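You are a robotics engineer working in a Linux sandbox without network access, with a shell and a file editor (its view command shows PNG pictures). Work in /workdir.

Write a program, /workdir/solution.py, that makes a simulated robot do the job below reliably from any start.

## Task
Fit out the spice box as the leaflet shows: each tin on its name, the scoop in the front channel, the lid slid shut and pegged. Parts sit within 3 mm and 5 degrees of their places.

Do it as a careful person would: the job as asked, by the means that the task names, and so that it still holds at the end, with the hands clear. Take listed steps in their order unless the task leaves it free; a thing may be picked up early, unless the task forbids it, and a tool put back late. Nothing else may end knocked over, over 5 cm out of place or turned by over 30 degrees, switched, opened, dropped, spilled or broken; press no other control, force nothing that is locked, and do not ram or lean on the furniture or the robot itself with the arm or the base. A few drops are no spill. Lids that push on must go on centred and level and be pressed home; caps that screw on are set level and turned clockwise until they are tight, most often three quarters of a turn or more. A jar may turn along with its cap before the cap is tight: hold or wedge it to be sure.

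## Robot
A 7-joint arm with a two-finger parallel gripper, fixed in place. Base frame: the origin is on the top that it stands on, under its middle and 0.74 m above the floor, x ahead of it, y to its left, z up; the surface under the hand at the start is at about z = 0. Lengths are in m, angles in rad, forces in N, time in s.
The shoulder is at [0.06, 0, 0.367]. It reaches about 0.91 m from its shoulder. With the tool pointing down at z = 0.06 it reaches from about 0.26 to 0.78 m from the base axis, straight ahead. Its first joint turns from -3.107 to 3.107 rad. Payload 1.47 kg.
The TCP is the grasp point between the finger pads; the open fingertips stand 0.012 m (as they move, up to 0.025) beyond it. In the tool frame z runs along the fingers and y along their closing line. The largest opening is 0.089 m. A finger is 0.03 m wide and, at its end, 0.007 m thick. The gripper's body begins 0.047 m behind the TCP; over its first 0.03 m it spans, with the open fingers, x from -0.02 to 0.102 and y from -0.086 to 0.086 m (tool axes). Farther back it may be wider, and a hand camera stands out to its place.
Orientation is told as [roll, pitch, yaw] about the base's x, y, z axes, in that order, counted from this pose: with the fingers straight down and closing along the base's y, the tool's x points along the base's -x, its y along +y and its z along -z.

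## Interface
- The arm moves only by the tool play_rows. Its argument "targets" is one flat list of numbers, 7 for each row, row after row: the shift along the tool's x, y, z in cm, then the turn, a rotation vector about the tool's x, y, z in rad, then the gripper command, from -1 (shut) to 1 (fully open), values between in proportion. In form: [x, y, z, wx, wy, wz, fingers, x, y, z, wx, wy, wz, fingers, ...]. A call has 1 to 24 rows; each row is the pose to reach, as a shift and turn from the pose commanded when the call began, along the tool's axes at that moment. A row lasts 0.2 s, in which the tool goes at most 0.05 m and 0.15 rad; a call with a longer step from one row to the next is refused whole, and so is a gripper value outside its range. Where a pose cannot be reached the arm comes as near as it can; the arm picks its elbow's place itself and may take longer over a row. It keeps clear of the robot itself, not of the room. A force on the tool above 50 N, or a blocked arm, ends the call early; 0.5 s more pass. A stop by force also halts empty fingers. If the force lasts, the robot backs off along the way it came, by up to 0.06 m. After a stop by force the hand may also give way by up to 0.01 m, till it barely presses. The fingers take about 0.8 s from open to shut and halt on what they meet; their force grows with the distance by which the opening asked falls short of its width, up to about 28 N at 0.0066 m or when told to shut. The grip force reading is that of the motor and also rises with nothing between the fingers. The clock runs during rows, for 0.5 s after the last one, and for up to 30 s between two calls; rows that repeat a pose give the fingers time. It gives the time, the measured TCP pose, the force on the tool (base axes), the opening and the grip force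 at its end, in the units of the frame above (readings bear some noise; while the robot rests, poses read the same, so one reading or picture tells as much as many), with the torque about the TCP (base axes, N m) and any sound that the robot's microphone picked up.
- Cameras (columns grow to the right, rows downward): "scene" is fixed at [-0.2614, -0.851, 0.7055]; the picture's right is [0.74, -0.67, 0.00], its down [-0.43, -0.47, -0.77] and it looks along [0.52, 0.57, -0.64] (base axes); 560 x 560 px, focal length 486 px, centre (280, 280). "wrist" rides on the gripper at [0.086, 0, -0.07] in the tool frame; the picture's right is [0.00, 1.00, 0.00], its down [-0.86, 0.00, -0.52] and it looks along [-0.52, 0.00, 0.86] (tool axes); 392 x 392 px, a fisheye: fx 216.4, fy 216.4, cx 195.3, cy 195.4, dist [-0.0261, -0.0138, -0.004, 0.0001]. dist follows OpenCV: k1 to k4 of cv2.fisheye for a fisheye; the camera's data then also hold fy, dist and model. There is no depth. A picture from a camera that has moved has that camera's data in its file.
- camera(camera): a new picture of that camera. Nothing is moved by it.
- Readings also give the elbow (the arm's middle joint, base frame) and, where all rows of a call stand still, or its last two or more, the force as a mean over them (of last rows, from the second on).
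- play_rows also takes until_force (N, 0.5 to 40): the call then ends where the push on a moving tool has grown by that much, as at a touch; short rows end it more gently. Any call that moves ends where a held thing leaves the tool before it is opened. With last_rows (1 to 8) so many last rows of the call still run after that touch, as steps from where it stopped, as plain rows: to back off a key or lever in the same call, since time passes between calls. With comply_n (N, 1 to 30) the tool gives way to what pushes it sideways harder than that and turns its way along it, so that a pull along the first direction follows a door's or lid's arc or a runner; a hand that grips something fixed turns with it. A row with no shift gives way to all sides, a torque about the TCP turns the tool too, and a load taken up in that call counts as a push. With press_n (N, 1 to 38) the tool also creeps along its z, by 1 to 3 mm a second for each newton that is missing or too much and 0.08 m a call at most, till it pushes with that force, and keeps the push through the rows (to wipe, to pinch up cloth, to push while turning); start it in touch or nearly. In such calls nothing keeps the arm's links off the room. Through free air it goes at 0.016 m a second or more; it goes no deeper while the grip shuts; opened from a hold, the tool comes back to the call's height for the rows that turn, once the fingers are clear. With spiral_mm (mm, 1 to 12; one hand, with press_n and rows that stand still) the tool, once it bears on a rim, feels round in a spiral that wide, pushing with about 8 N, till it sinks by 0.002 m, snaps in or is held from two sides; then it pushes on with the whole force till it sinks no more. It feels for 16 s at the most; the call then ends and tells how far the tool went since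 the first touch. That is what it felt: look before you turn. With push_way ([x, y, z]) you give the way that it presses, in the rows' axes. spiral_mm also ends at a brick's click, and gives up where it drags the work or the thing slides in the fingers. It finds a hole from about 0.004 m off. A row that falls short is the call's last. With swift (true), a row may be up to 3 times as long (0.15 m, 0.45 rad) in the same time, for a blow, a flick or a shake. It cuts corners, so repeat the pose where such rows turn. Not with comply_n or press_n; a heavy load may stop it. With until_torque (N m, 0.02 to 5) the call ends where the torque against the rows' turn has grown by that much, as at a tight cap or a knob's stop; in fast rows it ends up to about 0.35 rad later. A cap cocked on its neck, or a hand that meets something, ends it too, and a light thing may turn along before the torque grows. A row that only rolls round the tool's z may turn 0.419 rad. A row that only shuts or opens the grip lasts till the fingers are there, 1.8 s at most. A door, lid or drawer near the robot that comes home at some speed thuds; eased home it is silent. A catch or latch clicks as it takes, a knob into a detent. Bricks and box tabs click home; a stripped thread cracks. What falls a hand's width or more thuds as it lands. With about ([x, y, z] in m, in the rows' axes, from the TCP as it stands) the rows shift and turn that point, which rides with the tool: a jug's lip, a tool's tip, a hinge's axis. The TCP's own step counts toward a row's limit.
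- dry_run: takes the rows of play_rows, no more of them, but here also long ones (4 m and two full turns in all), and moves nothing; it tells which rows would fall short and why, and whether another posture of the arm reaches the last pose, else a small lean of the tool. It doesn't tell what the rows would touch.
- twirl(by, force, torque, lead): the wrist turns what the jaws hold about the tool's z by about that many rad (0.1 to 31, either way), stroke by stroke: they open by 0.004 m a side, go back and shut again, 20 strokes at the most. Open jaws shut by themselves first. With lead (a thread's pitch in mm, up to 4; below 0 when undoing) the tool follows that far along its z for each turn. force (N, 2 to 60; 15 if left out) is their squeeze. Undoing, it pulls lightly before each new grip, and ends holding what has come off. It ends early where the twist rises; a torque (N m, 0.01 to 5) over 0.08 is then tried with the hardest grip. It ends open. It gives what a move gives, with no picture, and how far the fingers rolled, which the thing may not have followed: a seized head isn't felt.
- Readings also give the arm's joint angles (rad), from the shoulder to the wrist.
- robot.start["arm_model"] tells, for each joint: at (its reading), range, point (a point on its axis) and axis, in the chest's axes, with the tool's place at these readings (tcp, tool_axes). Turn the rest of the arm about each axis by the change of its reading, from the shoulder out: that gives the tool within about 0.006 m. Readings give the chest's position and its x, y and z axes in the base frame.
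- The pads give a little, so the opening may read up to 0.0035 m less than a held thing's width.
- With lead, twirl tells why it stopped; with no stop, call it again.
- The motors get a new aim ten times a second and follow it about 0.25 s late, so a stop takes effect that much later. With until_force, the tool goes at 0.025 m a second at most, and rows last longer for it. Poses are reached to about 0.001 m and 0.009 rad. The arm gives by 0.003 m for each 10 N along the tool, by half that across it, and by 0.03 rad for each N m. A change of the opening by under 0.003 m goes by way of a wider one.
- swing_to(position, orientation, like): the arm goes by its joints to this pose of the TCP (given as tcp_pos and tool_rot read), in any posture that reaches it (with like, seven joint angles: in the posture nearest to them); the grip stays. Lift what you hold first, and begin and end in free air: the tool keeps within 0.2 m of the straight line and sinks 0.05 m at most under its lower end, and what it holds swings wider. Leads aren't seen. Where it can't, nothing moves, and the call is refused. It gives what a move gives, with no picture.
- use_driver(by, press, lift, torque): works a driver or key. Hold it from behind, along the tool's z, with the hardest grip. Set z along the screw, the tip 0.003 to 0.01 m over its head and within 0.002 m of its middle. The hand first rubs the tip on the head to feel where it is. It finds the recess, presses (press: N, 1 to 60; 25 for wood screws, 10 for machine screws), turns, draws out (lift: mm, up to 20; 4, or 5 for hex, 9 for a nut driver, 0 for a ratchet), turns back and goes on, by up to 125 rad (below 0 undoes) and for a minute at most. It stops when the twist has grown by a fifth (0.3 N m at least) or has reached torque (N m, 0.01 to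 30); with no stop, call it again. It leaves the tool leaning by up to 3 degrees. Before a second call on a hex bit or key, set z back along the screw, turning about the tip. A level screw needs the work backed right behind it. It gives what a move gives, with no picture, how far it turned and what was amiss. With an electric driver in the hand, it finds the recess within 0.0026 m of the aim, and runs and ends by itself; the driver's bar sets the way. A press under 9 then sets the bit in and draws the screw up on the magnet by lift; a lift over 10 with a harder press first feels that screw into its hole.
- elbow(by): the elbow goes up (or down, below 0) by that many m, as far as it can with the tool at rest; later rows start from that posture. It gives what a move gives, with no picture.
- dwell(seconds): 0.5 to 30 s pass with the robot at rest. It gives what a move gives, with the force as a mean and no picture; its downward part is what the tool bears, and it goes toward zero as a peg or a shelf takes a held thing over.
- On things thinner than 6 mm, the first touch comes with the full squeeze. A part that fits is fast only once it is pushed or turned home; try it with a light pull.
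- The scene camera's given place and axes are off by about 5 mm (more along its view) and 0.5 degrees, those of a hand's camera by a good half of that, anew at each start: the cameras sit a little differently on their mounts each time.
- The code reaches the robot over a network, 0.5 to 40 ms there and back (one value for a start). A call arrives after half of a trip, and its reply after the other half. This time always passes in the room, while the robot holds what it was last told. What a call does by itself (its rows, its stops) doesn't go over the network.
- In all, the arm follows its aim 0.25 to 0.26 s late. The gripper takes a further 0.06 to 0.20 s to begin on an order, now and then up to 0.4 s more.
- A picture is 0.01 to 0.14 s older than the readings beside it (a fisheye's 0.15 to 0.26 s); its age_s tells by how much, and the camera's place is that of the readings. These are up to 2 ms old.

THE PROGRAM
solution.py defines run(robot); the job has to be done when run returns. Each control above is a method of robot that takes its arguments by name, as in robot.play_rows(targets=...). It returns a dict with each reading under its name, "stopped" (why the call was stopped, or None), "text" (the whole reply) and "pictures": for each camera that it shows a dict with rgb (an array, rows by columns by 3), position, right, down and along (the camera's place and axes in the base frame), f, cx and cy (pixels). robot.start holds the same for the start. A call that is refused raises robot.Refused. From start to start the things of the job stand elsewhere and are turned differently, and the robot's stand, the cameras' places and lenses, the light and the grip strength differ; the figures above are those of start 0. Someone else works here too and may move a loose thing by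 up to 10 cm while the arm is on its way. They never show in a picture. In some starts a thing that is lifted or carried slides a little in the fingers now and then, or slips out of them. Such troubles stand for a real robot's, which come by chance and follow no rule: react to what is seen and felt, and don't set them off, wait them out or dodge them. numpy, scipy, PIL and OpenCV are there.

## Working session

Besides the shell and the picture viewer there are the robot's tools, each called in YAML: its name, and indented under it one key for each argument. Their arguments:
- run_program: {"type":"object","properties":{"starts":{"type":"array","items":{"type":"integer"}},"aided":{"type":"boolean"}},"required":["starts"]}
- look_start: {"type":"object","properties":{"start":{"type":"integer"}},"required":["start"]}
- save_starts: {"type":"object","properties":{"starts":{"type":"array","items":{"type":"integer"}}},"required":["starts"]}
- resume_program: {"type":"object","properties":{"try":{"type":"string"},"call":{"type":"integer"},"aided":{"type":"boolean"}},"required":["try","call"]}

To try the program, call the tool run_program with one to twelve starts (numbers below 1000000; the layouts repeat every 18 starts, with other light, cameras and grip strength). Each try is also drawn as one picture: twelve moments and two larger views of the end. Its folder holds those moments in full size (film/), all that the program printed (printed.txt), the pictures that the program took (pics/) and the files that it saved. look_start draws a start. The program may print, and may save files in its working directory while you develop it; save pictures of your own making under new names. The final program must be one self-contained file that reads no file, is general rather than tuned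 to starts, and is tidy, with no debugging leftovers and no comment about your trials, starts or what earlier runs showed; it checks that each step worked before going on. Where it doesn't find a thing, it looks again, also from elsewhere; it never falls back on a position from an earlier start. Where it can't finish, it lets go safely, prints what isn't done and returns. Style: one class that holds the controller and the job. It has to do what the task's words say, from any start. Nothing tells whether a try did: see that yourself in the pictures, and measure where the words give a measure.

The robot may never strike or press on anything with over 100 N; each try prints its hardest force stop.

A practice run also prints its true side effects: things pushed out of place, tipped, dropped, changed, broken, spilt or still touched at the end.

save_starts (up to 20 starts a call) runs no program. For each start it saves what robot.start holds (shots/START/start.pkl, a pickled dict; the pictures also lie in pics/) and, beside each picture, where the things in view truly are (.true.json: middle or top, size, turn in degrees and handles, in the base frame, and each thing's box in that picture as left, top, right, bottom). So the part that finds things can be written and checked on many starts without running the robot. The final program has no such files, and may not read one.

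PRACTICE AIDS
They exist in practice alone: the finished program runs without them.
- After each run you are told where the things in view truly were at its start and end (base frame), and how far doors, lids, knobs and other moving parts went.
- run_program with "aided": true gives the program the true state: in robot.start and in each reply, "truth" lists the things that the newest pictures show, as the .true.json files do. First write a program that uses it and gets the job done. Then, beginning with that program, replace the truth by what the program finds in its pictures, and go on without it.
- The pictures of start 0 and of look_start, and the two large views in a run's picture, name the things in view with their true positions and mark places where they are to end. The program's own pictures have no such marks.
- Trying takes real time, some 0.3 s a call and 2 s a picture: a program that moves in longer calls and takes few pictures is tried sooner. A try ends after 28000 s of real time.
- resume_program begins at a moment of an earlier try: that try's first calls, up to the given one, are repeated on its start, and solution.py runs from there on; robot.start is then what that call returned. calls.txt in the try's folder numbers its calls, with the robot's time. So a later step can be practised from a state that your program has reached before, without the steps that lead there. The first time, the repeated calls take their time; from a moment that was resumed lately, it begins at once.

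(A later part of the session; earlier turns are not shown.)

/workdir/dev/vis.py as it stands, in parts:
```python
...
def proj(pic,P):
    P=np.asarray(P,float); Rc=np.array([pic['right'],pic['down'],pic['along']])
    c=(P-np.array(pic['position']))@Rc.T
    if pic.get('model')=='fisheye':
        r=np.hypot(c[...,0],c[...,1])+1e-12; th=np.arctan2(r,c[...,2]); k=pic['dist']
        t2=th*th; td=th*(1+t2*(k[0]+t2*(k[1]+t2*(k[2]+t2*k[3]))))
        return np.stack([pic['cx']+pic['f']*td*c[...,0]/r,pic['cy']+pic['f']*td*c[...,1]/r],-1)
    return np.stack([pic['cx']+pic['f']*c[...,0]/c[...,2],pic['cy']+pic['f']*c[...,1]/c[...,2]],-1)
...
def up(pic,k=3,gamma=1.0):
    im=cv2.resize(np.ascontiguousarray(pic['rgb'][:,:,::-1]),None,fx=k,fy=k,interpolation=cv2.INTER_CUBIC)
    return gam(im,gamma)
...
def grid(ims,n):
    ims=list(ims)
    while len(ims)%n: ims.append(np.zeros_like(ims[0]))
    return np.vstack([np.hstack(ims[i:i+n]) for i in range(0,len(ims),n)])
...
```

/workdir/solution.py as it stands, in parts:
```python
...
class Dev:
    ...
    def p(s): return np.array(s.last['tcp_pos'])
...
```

View /workdir/v/a.png

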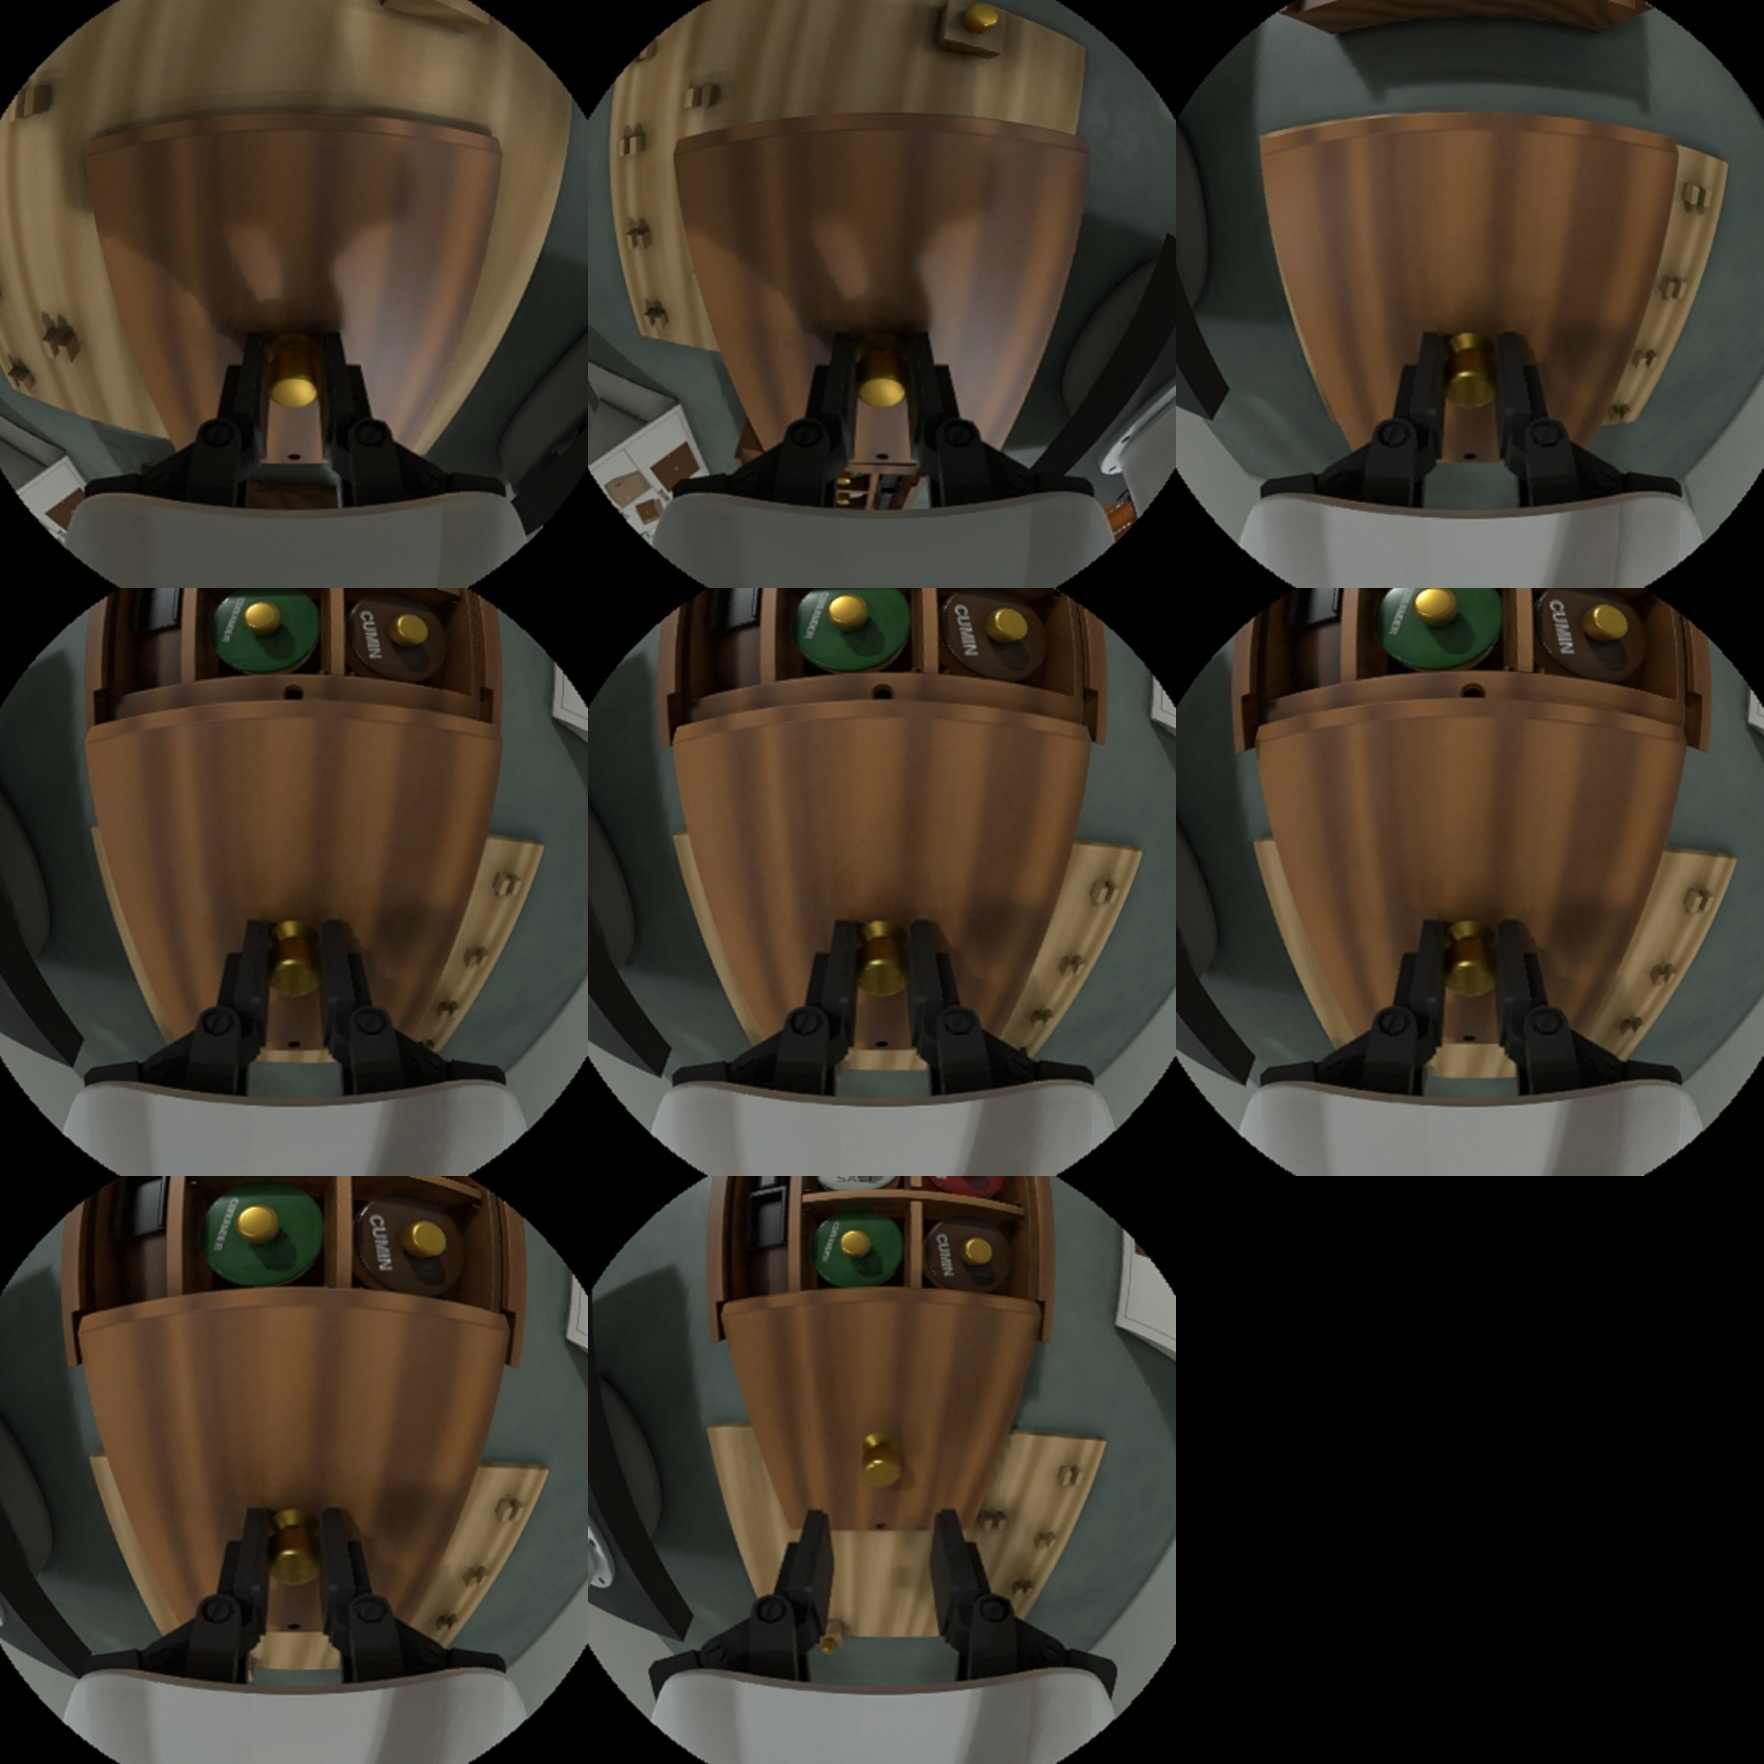

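View /workdir/runs/009_start9/film.png

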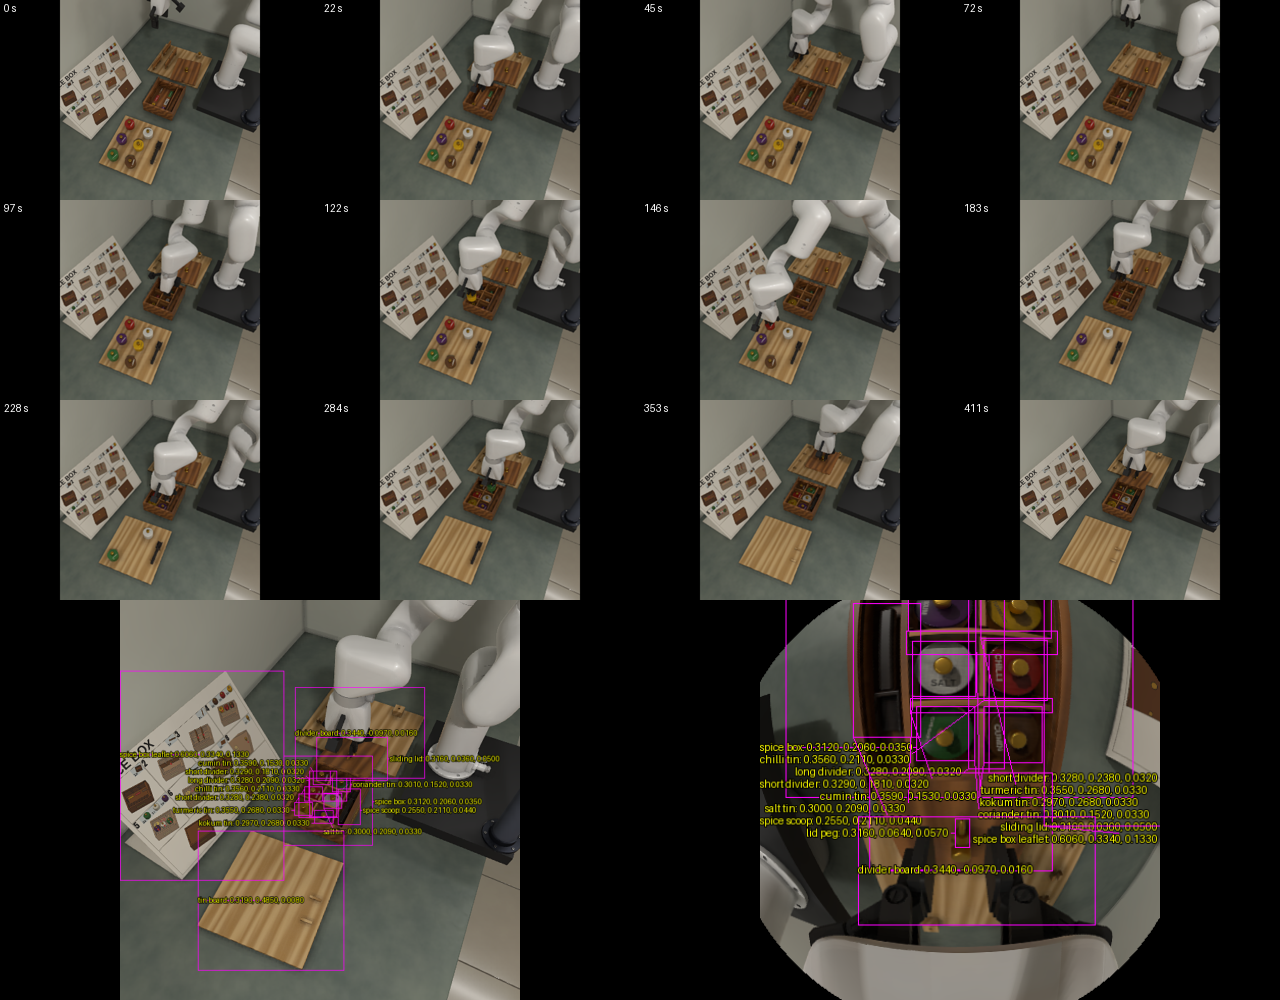

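```bash
cd /workdir; cat > dev/lay.py <<'E'
import json,glob,numpy as np,cv2
def truth(s):
    T={}
    for f in sorted(glob.glob(f'/workdir/shots/{s}/pics/*.true.json')):
        J=json.load(open(f)); J=J['things'] if isinstance(J,dict) else J
        for t in J: T[(t['name'],tuple(t['centre']))]=t
    return list(T.values())
if __name__=='__main__':
    ims=[]
    for s in range(18):
        im=np.full((420,520,3),255,np.uint8); k=380
        px=lambda x,y:(int(260-y*k),int(370-x*k))
        def rect(c,sz,yaw,col,th=1):
            u=np.array([np.cos(yaw),np.sin(yaw)]);v=np.array([-u[1],u[0]])
            cv2.polylines(im,[np.array([px(*(np.array(c[:2])+a*u*sz[0]/2+b*v*sz[1]/2)) for a,b in((1,1),(1,-1),(-1,-1),(-1,1))])],True,col,th,cv2.LINE_AA)
        rect((0,.05),(.28,.35),0,(0,0,0),2); cv2.circle(im,px(.06,0),int(.063*k),(0,0,0))
        for t in truth(s):
            y=np.radians(t.get('yaw',0)); n=t['name']; c=t['centre']
            col={'spice box':(0,0,200),'sliding lid':(0,140,255),'spice box leaflet':(200,0,200),'lid peg':(0,0,255),'spice scoop':(0,0,0)}.get(n,(0,150,0) if 'tin' in n and 'board' not in n else (150,150,150))
            rect(c,t['size'],y,col,2 if n in('lid peg','spice box') else 1)
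            if n in('spice box','sliding lid','spice scoop'): cv2.line(im,px(*c[:2]),px(c[0]+.09*np.cos(y),c[1]+.09*np.sin(y)),col,1)
            if n=='spice box': rect((c[0]+.179*np.cos(y),c[1]+.179*np.sin(y)),(.187,.15),y,(255,0,0))
        cv2.putText(im,str(s),(5,20),0,.7,(0,0,0),2); cv2.rectangle(im,(0,0),(519,419),(0,0,0))
        ims.append(im)
    cv2.imwrite('/workdir/v/lay.png',np.vstack([np.hstack(ims[i:i+4]+[ims[0]*0]*(4-len(ims[i:i+4]))) for i in range(0,18,4)]))
E
python dev/lay.py; python -c "
import sys; sys.path.insert(0,'dev')
from lay import *
for t in truth(2): print({k:v for k,v in t.items() if k!='box'})
import pickle
S=pickle.load(open('shots/2/start.pkl','rb')); print(S['arm_model']); print(list(S))
"
```

```text
{'name': 'spice box', 'centre': [0.248, 0.191, 0.035], 'size': [0.191, 0.161, 0.069], 'yaw': -178.0, 'tilt': 0, 'foot_top_z': [0.0, 0.069]}
{'name': 'long divider', 'centre': [0.356, -0.047, 0.032], 'size': [0.165, 0.005, 0.044], 'yaw': -90.0, 'tilt': 0, 'foot_top_z': [0.01, 0.054]}
{'name': 'short divider', 'centre': [0.416, 0.023, 0.032], 'size': [0.108, 0.005, 0.044], 'yaw': -90.0, 'tilt': 0, 'foot_top_z': [0.01, 0.054]}
{'name': 'short divider', 'centre': [0.416, -0.117, 0.032], 'size': [0.108, 0.005, 0.044], 'yaw': -90.0, 'tilt': 0, 'foot_top_z': [0.01, 0.054]}
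{'name': 'turmeric tin', 'centre': [0.271, 0.54, 0.033], 'size': [0.047, 0.047, 0.046], 'yaw': -92.0, 'tilt': 0, 'foot_top_z': [0.01, 0.056]}
{'name': 'chilli tin', 'centre': [0.327, 0.435, 0.033], 'size': [0.047, 0.047, 0.046], 'yaw': -110.0, 'tilt': 0, 'foot_top_z': [0.01, 0.056]}
{'name': 'cumin tin', 'centre': [0.297, 0.618, 0.033], 'size': [0.047, 0.047, 0.046], 'yaw': -101.0, 'tilt': 0, 'foot_top_z': [0.01, 0.056]}
{'name': 'kokum tin', 'centre': [0.352, 0.513, 0.033], 'size': [0.047, 0.047, 0.046], 'yaw': -119.0, 'tilt': 0, 'foot_top_z': [0.01, 0.056]}
{'name': 'salt tin', 'centre': [0.258, 0.451, 0.033], 'size': [0.047, 0.047, 0.046], 'yaw': -33.0, 'tilt': 0, 'foot_top_z': [0.01, 0.056]}
{'name': 'coriander tin', 'centre': [0.378, 0.591, 0.033], 'size': [0.047, 0.047, 0.046], 'yaw': -128.0, 'tilt': 0, 'foot_top_z': [0.01, 0.056]}
{'name': 'spice scoop', 'centre': [0.191, 0.566, 0.022], 'size': [0.11, 0.022, 0.012], 'yaw': -108.0, 'tilt': 0, 'foot_top_z': [0.016, 0.028]}
{'name': 'sliding lid', 'centre': [0.219, -0.023, 0.024], 'size': [0.186, 0.15, 0.027], 'yaw': -90.0, 'tilt': 0, 'foot_top_z': [0.01, 0.037]}
{'name': 'lid peg', 'centre': [0.223, -0.192, 0.018], 'size': [0.014, 0.014, 0.036], 'yaw': 159.0, 'tilt': 0, 'foot_top_z': [0.0, 0.036]}
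{'name': 'tin board', 'centre': [0.281, 0.537, 0.008], 'size': [0.26, 0.25, 0.016], 'yaw': -108.0, 'tilt': 0, 'foot_top_z': [0.0, 0.016]}
{'name': 'spice box leaflet', 'centre': [0.565, 0.365, 0.133], 'size': [0.42, 0.193, 0.265], 'yaw': -93.0, 'tilt': 0, 'foot_top_z': [0.0, 0.265]}
{'at': [0.89274, -0.40125, 0.12165, 2.43491, 0.05306, 1.10602, -2.16089], 'range': [[-3.05433, 3.05433], [-2.02458, 2.05949], [-3.05433, 3.05433], [-0.05236, 3.15905], [-3.05433, 3.05433], [-1.65806, 3.10669], [-3.05433, 3.05433]], 'point': [[0.06, 0.0, 0.0], [0.06, 0.0, 0.0], [-0.0118, -0.0891, 0.2698], [0.0133, -0.0478, 0.2901], [0.1995, 0.2378, 0.2057], [0.1995, 0.2378, 0.2057], [0.2417, 0.3009, 0.1087]], 'axis': [[0.0, 0.0, 1.0], [-0.7788, 0.6272, 0.0], [-0.245, -0.3043, 0.9205], [-0.8432, 0.5356, -0.0474], [0.4971, 0.7429, -0.4483], [-0.8311, 0.5561, 0.0], [-0.0001, -0.0001, -1.0]], 'slides': [False, False, False, False, False, False, False], 'tcp': [0.2417, 0.3009, -0.0411], 'tool_axes': [[-1.0, -0.0003, 0.0001], [-0.0003, 1.0, -0.0001], [-0.0001, -0.0001, -1.0]]}
['stopped', 'text', 't', 'tcp_pos', 'tool_rot', 'ft_force', 'ft_torque', 'width', 'finger_force', 'joint angles', 'elbow', 'chest position', 'chest axes', 'pictures', 'arm_model']
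```

View /workdir/v/lay.png

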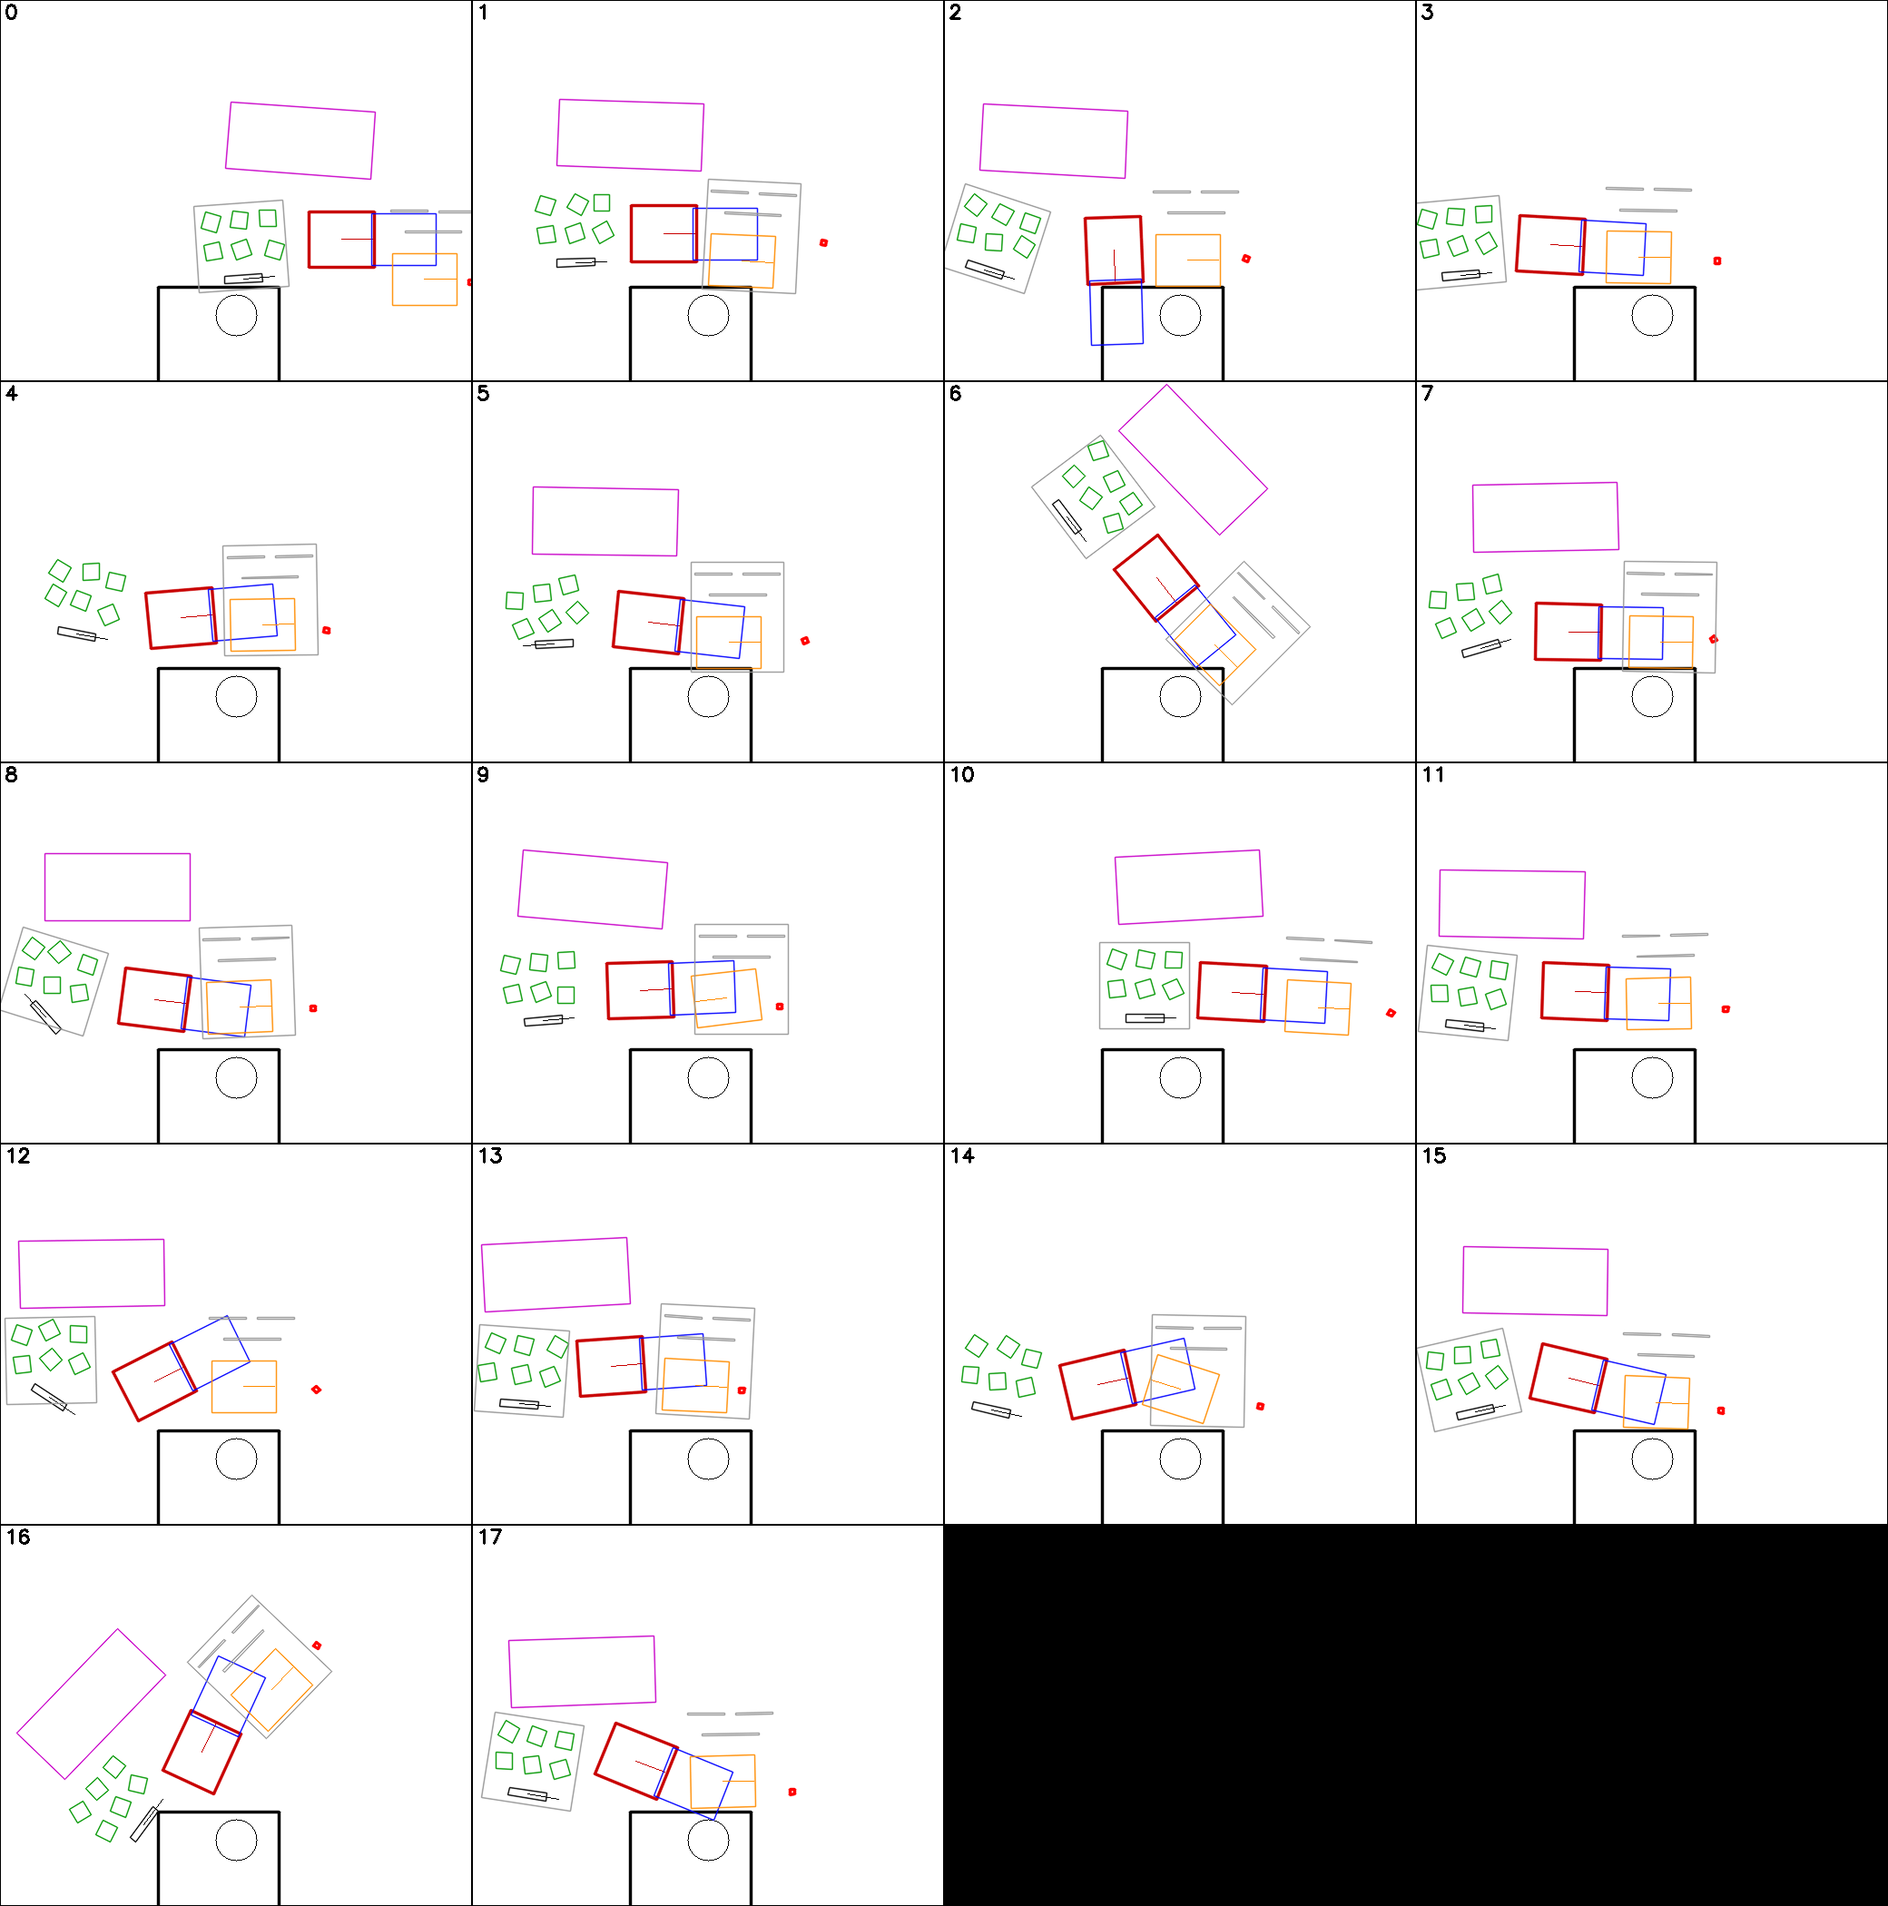

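```bash
cd /workdir; python -c "
import sys; sys.path.insert(0,'dev')
from vis import *
ims=[]
for s in (0,2,6,16,17,8):
    S=pickle.load(open(f'shots/{s}/start.pkl','rb')); p=S['pictures']['scene']; im=up(p,1.0,0.8)
    for z in (0.07,0.10):
        uv=proj(p,[[.14,-.125,z],[.14,.225,z],[-.14,.225,z],[-.14,-.125,z]])
        for q in uv: cv2.circle(im,tuple(int(x) for x in q),2,(0,0,255),-1)
    cv2.putText(im,str(s),(5,25),0,1,(0,0,255),2); ims.append(im)
cv2.imwrite('v/a.png',grid(ims,3))
"
```

```text
(no output)
```

View /workdir/v/a.png

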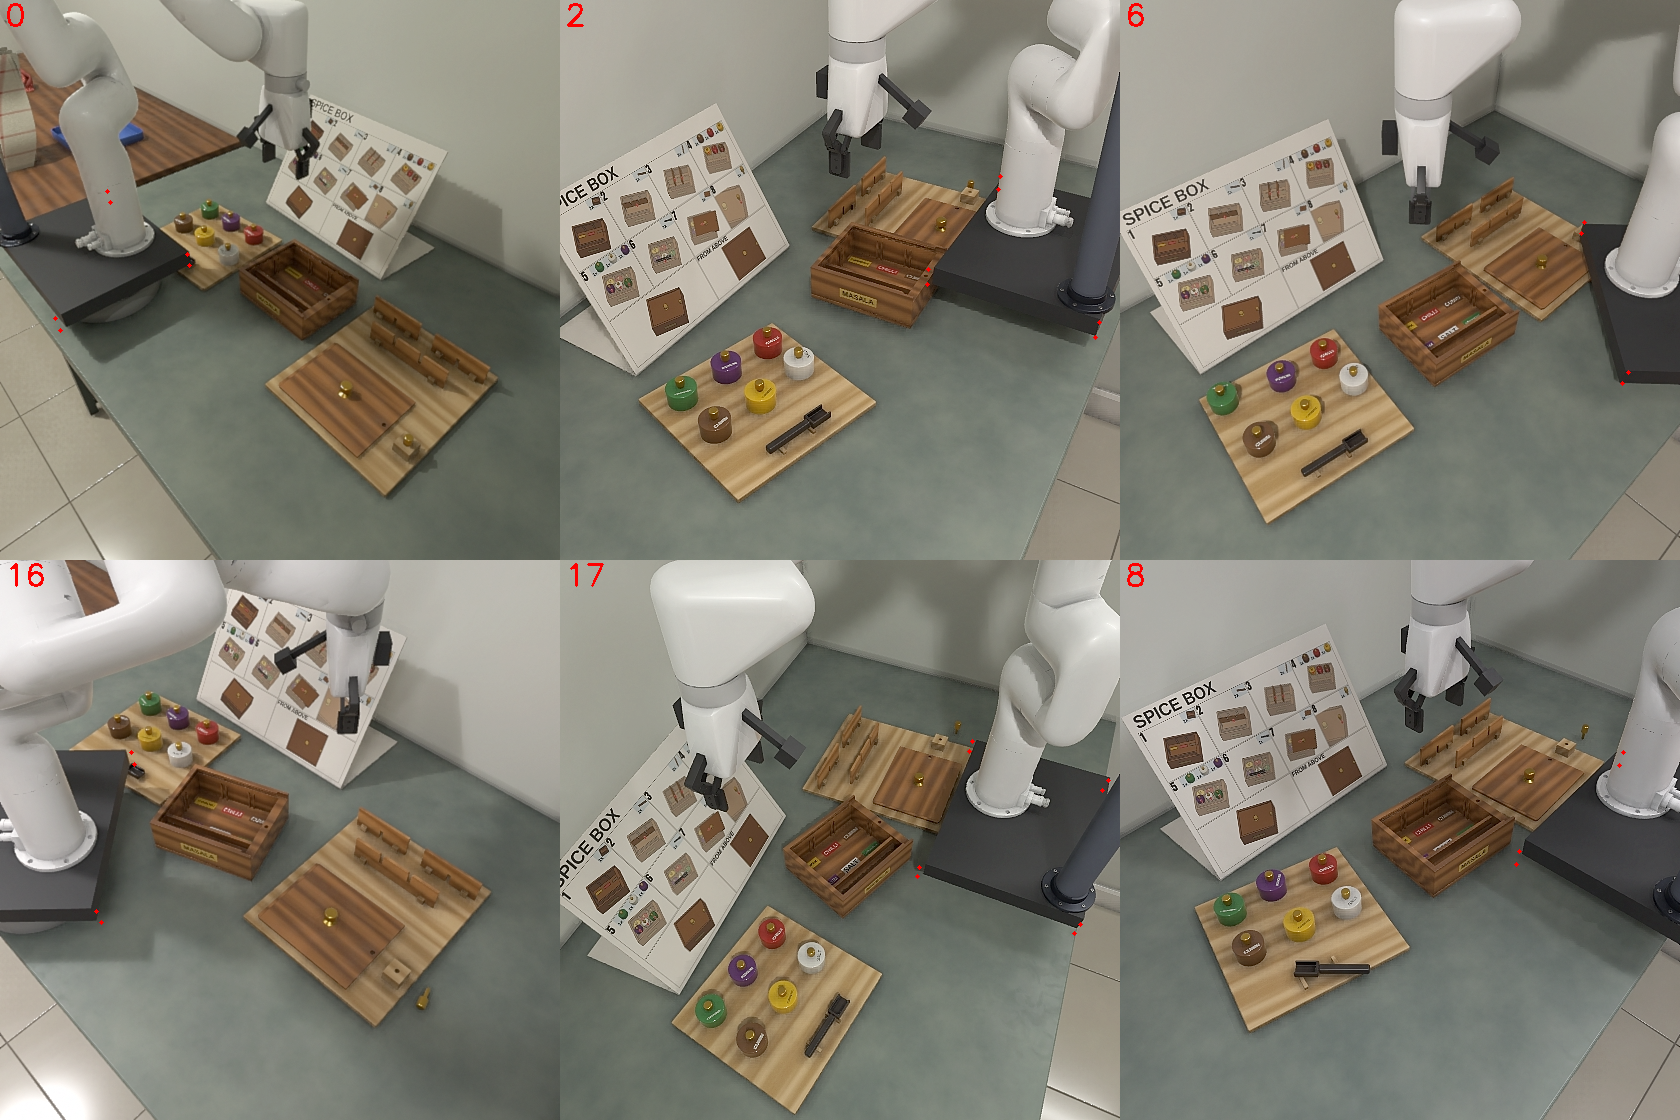

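```bash
cd /workdir; mkdir -p src; cat > src/m0.py <<'E'
import cv2
import numpy as np
from scipy.spatial.transform import Rotation

FLIP = np.array([-1.0, 1.0, -1.0])
AXIS = np.array([0.06, 0.0])
OPEN = 0.0889

def frame(p=(0, 0, 0), yaw=0.0, pitch=0.0, roll=0.0):
    T = np.eye(4)
    T[:3, :3] = Rotation.from_euler('xyz', [roll, pitch, yaw]).as_matrix()
    T[:3, 3] = p
    return T
def angles(T):
    return Rotation.from_matrix(T[:3, :3]).as_euler('xyz')[::-1]
def moved(T, x=0.0, y=0.0, z=0.0):
    return frame((x, y, z)) @ T
def bearing(p):
    return np.arctan2(p[..., 1] - AXIS[1], p[..., 0] - AXIS[0])

class Job:
    def __init__(self, robot):
        self.robot = robot
        self.state = robot.start
        self.opening = OPEN
    @property
    def hand(self):
        return frame(self.state['tcp_pos'], *self.state['tool_rot'][::-1])
    def rows(self, poses):
        back = np.linalg.inv(self.hand)
        out = []
        for T in poses:
            D = back @ T
            turn = Rotation.from_matrix(D[:3, :3]).as_rotvec()
            out += [*(100 * FLIP * D[:3, 3]), *(FLIP * turn), 2 * self.opening / OPEN - 1]
        return [float(v) for v in out]
    def track(self, goals, height=None):
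        """Densely sampled way: columns x y z yaw pitch roll."""
        def numbers(T, near):
            yaw, pitch, roll = angles(T)
            rel = (yaw - bearing(T[:3, 3]) - near + np.pi) % (2 * np.pi) + near - np.pi
            return np.r_[T[:3, 3], rel, pitch, roll]
        a = numbers(self.hand, np.pi - self.state['joint angles'][6])
        way = [a[None]]
        for T in goals:
            b = numbers(T, np.pi)
            stops = [b]
            if height is not None and (np.hypot(*(b - a)[:2]) > 0.02 or abs(b[3] - a[3]) > 0.2):
                stops = [np.r_[a[:2], max(a[2], height), a[3:]], np.r_[b[:2], max(b[2], height), b[3:]], b]
            for c in stops:
                leg = np.linspace(a, c, 41)[1:]
                r = np.hypot(*(leg[:, :2] - AXIS).T)
                ra, rc = np.hypot(*(a[:2] - AXIS)), np.hypot(*(c[:2] - AXIS))
                least = np.minimum(np.linspace(ra, rc, 41)[1:], 0.25)
                leg[:, :2] = AXIS + (leg[:, :2] - AXIS) * np.maximum(1, least / r)[:, None]
                way.append(leg)
                a = c
        way = np.vstack(way)
        way[:, 3] += bearing(way)
        return way
    def sample(self, way, step, turn, most=None):
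        d = np.diff(way, axis=0)
        s = np.r_[0, np.cumsum(np.maximum(np.linalg.norm(d[:, :3], axis=1) / step, np.abs(d[:, 3:]).sum(1) / turn) + 1e-9)]
        n = int(np.ceil(s[-1]))
        at = np.linspace(0, s[-1], (min(n, most) if most else n) + 1)[1:]
        pts = np.stack([np.interp(at, s, c) for c in way.T], 1)
        return [frame(q[:3], *q[3:]) for q in pts]
    def go(self, goal, height=None, step=0.04, rest=0, **options):
        poses = self.sample(self.track([goal], height), step, 0.12)
        poses += poses[-1:] * rest
        while poses:
            n = len(poses) if len(poses) <= 24 else min(22, len(poses) - rest - 2)
            self.state = self.robot.play_rows(targets=self.rows(poses[:n]), **options)
            if self.state['stopped']:
                return False
            poses = poses[n:]
        return np.linalg.norm(self.hand[:3, 3] - goal[:3, 3]) < 0.004
    def reachable(self, goals, height=None):
        poses = self.sample(self.track(goals, height), 0.04, 0.3, 25 - len(goals) - 1) + [goals[-1]]
        self.txt = self.robot.dry_run(targets=self.rows(poses))['text']
        return 'every row is in reach' in self.txt
E
cat > dev/s1.py <<'E'
import pickle
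def run(robot):
    J=Job(robot); log=[]; TR={}
    def snap(tag):
        r=robot.camera(camera='wrist')
        for t in r['truth']: TR[(t['name'],round(t['centre'][1],2) if 'short' in t['name'] else 0)]=t
        log.append(dict(tag=tag,pic=r['pictures']['wrist'],hand=J.hand,width=J.state['width'],q=J.state['joint angles']))
    q=lambda:np.round(J.state['joint angles'],1).tolist()
    print('q0',q())
    H=J.hand; J.go(moved(H,z=max(0,0.36-H[2,3])))
    azs=np.radians([-60,-20,20,60])
    if H[1,3]>0: azs=azs[::-1]
    for a in azs:
        ok=J.go(frame([0.06+0.33*np.cos(a),0.33*np.sin(a),0.36],a+np.pi,0.45),rest=3)
        if abs(J.state['joint angles'][2])>0.4:
            print('swivel',q()); J.state=robot.elbow(by=0.3); J.go(J.hand,rest=3)
        print(ok,q()); snap('survey')
    def view(P,yaw,z,slant,tag):
        P=np.array(P); u=np.array([np.cos(yaw),np.sin(yaw)]); h=z+0.07-P[2]
        xy=P[:2]+u*(0.086-h*np.tan(np.radians(slant)))
        T=frame([*xy,z],yaw); rel=(yaw-bearing(xy))%(2*np.pi)
        if not 0.35<rel<2*np.pi-0.35: print(tag,'rel',rel); return False
        if not J.reachable([T],0.14): print(tag,np.round(xy,2),round(rel,1),'unreach',J.txt[:200]); return False
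        ok=J.go(T,0.14,rest=3)
        if not ok: print(tag,'fail',J.state['text'][:200])
        snap(tag); return True
    b=TR['spice box',0]; c=np.array(b['centre']); c[2]=0.04; y=np.radians(b['yaw']); az=bearing(c)
    for rel,z,sl in ((60,0.2,12),(130,0.16,25),(180,0.24,8),(230,0.16,12),(300,0.2,25)):
        view(c,az+np.radians(rel),z,sl,'box')
    for (n,_),t in sorted(TR.items(),key=lambda kv:-kv[1]['centre'][1]):
        if n in('spice box','spice box leaflet') or 'board' in n or n.split()[0] in('kokum','chilli','coriander'): continue
        P=np.array(t['centre']); P[2]=t['foot_top_z'][1]; yw=np.radians(t['yaw']) if 'peg' not in n and 'tin' not in n else y
        if 'divider' in n or 'scoop' in n or 'sliding' in n:
            if abs((yw-bearing(P))%(2*np.pi)-np.pi)>2.6: yw+=np.pi
        else: yw=bearing(P)+np.radians(250)
        view(P,yw,0.15,8,n) or view(P,bearing(P)+np.pi,0.2,35,n)
        view(P,yw,0.115 if 'sliding' not in n else 0.16,np.degrees(np.arctan2(0.086,(0.185 if 'sliding' not in n else 0.23)-P[2])),n)
    print(q(),J.state['t'])
    pickle.dump((log,list(TR.values())),open('log.pkl','wb'))
E
cat src/m0.py dev/s1.py > solution.py
```

```text
(no output)
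```

run_program:
  starts: [18,20]
  aided: true

```text
start 18: the program ran to its end; ended at 71 s after 77 calls; force stops 0; side effects: none; picture: runs/010_start18/film.png
truly, at the start (base frame, m): spice box middle [0.28, -0.307, 0.035], turned -90.0 degrees; long divider middle [0.301, -0.572, 0.032], turned -90.0 degrees; short divider middle [0.361, -0.502, 0.032], turned -90.0 degrees; short divider middle [0.36, -0.642, 0.032], turned -90.0 degrees; turmeric tin middle [0.25, -0.016, 0.033], turned -70.0 degrees; chilli tin middle [0.341, -0.092, 0.033], turned -88.0 degrees; cumin tin middle [0.244, 0.066, 0.033], turned -79.0 degrees; kokum tin middle [0.335, -0.01, 0.033], turned -97.0 degrees; salt tin middle [0.248, -0.112, 0.033], turned -107.0 degrees; coriander tin middle [0.329, 0.072, 0.033], turned -106.0 degrees; spice scoop middle [0.165, -0.022, 0.022], turned -86.0 degrees; sliding lid middle [0.164, -0.547, 0.024], turned -90.0 degrees; lid peg middle [0.155, -0.681, 0.029], turned -90.0 degrees; spice box leaflet middle [0.566, -0.187, 0.133], turned -94.0 degrees; divider board middle [0.236, -0.572, 0.016], turned -90.0 degrees; tin board middle [0.26, -0.015, 0.008], turned -86.0 degrees
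truly, at the end (base frame, m): spice box middle [0.28, -0.307, 0.035], turned -90.0 degrees; long divider middle [0.301, -0.572, 0.032], turned -90.0 degrees; short divider middle [0.361, -0.502, 0.032], turned -90.0 degrees; short divider middle [0.36, -0.642, 0.032], turned -90.0 degrees; turmeric tin middle [0.25, -0.016, 0.033], turned -70.0 degrees; chilli tin middle [0.341, -0.092, 0.033], turned -88.0 degrees; cumin tin middle [0.244, 0.066, 0.033], turned -79.0 degrees; kokum tin middle [0.335, -0.01, 0.033], turned -97.0 degrees; salt tin middle [0.248, -0.112, 0.033], turned -107.0 degrees; coriander tin middle [0.329, 0.072, 0.033], turned -106.0 degrees; spice scoop middle [0.165, -0.022, 0.022], turned -86.0 degrees; sliding lid middle [0.164, -0.547, 0.024], turned -90.0 degrees; lid peg middle [0.155, -0.681, 0.029], turned -90.0 degrees; divider board middle [0.236, -0.572, 0.016], turned -90.0 degrees
q0 [-0.8, -0.0, 0.0, 2.3, 0.0, 0.9, 2.4]
True [-0.6, -1.0, -0.4, 2.8, -0.5, 0.9, 0.4]
False [-0.1, -0.9, -0.2, 2.8, -0.3, 0.8, 0.2]
False [0.4, -0.9, -0.1, 2.8, -0.1, 0.8, 0.0]
True [0.9, -0.9, 0.1, 2.8, 0.1, 0.8, -0.1]
box [ 0.32 -0.3 ] 1.0 unreach would fall short: row 13, 14, 15, 16, 17, 18 (row 13: joint 2, 7 at its end (1 is at the shoulder); short by 0.003 m and 0.349 rad; another posture of the arm reaches the last pose)
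spice scoop [ 0.17 -0.08] 5.4 unreach would fall short: row 2, 3, 4, 5 (row 2: joint 2, 4 at its end (1 is at the shoulder); short by 0.005 m and 0.035 rad; another posture of the arm reaches the last pose)
spice scoop [ 0.16 -0.02] 5.0 unreach would fall short: row 3, 4, 5, 6, 7, 8 (row 3: joint 2, 4 at its end (1 is at the shoulder); short by 0.005 m and 0.052 rad; no clear posture reaches the last pose from here)
short divider fail t: 63.8
tcp_pos: [0.3631, -0.5796, 0.1465]
tool_rot: [-0.002, 0.0, 1.573]
ft_force: [-1.4, 0.1, 0.0]
mean force: [-0.16, 0.16, -0.32]
ft_torque: [0.0, 0.01, -0.01]
width: 0.0888
finger_force: 0.1
join
short divider fail t: 65.6
tcp_pos: [0.3583, -0.6425, 0.1187]
tool_rot: [-0.002, 0.0, 1.573]
ft_force: [-0.2, 0.0, -0.1]
mean force: [-0.11, -0.1, -0.37]
ft_torque: [0.04, -0.02, -0.03]
width: 0.0888
finger_force: 0.0
j
[1.2, -1.4, -1.8, 1.0, -1.3, 1.4, -0.8] 70.9

start 20: the program ran to its end; ended at 74 s after 79 calls; force stops 0; side effects: none; picture: runs/010_start20/film.png
truly, at the start (base frame, m): spice box middle [0.248, 0.191, 0.035], turned -178.0 degrees; long divider middle [0.356, -0.047, 0.032], turned -90.0 degrees; short divider middle [0.416, 0.023, 0.032], turned -90.0 degrees; short divider middle [0.416, -0.117, 0.032], turned -90.0 degrees; turmeric tin middle [0.271, 0.54, 0.033], turned -92.0 degrees; chilli tin middle [0.327, 0.435, 0.033], turned -110.0 degrees; cumin tin middle [0.297, 0.618, 0.033], turned -101.0 degrees; kokum tin middle [0.352, 0.513, 0.033], turned -119.0 degrees; salt tin middle [0.258, 0.451, 0.033], turned -33.0 degrees; coriander tin middle [0.378, 0.591, 0.033], turned -128.0 degrees; spice scoop middle [0.191, 0.566, 0.022], turned -108.0 degrees; sliding lid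 middle [0.219, -0.023, 0.024], turned -90.0 degrees; lid peg middle [0.223, -0.192, 0.018], turned 159.0 degrees; tin board middle [0.281, 0.537, 0.008], turned -108.0 degrees; spice box leaflet middle [0.565, 0.365, 0.133], turned -93.0 degrees
truly, at the end (base frame, m): spice box middle [0.248, 0.191, 0.035], turned -178.0 degrees; long divider middle [0.356, -0.047, 0.032], turned -90.0 degrees; short divider middle [0.416, 0.023, 0.032], turned -90.0 degrees; short divider middle [0.416, -0.117, 0.032], turned -90.0 degrees; turmeric tin middle [0.271, 0.54, 0.033], turned -92.0 degrees; chilli tin middle [0.327, 0.435, 0.033], turned -110.0 degrees; cumin tin middle [0.297, 0.618, 0.033], turned -101.0 degrees; kokum tin middle [0.352, 0.513, 0.033], turned -119.0 degrees; salt tin middle [0.258, 0.451, 0.033], turned -33.0 degrees; coriander tin middle [0.378, 0.591, 0.033], turned -128.0 degrees; spice scoop middle [0.191, 0.566, 0.022], turned -108.0 degrees; sliding lid middle [0.219, -0.023, 0.024], turned -90.0 degrees; lid peg middle [0.223, -0.192, 0.018], turned 159.0 degrees; divider board middle [0.291, -0.047, 0.016], turned -90.0 degrees
q0 [1.2, -0.2, 0.1, 2.2, 0.0, 1.1, -1.9]
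True [0.7, -0.9, 0.3, 2.8, 0.4, 0.8, -0.3]
True [0.2, -0.9, 0.1, 2.8, 0.2, 0.8, -0.1]
True [-0.3, -0.9, -0.0, 2.8, -0.0, 0.8, 0.0]
True [-0.8, -0.9, -0.2, 2.8, -0.2, 0.8, 0.2]
box fail t: 18.1
tcp_pos: [0.2409, 0.2283, 0.203]
tool_rot: [0.0, -0.005, 1.838]
ft_force: [-0.3, 0.1, -1.1]
mean force: [-0.05, 0.45, -0.19]
ft_torque: [-0.01, 0.03, 0.03]
width: 0.089
finger_force: 0.0
joint
[0.3, -1.7, -1.6, 2.9, -1.6, 1.6, -0.3] 73.6
```

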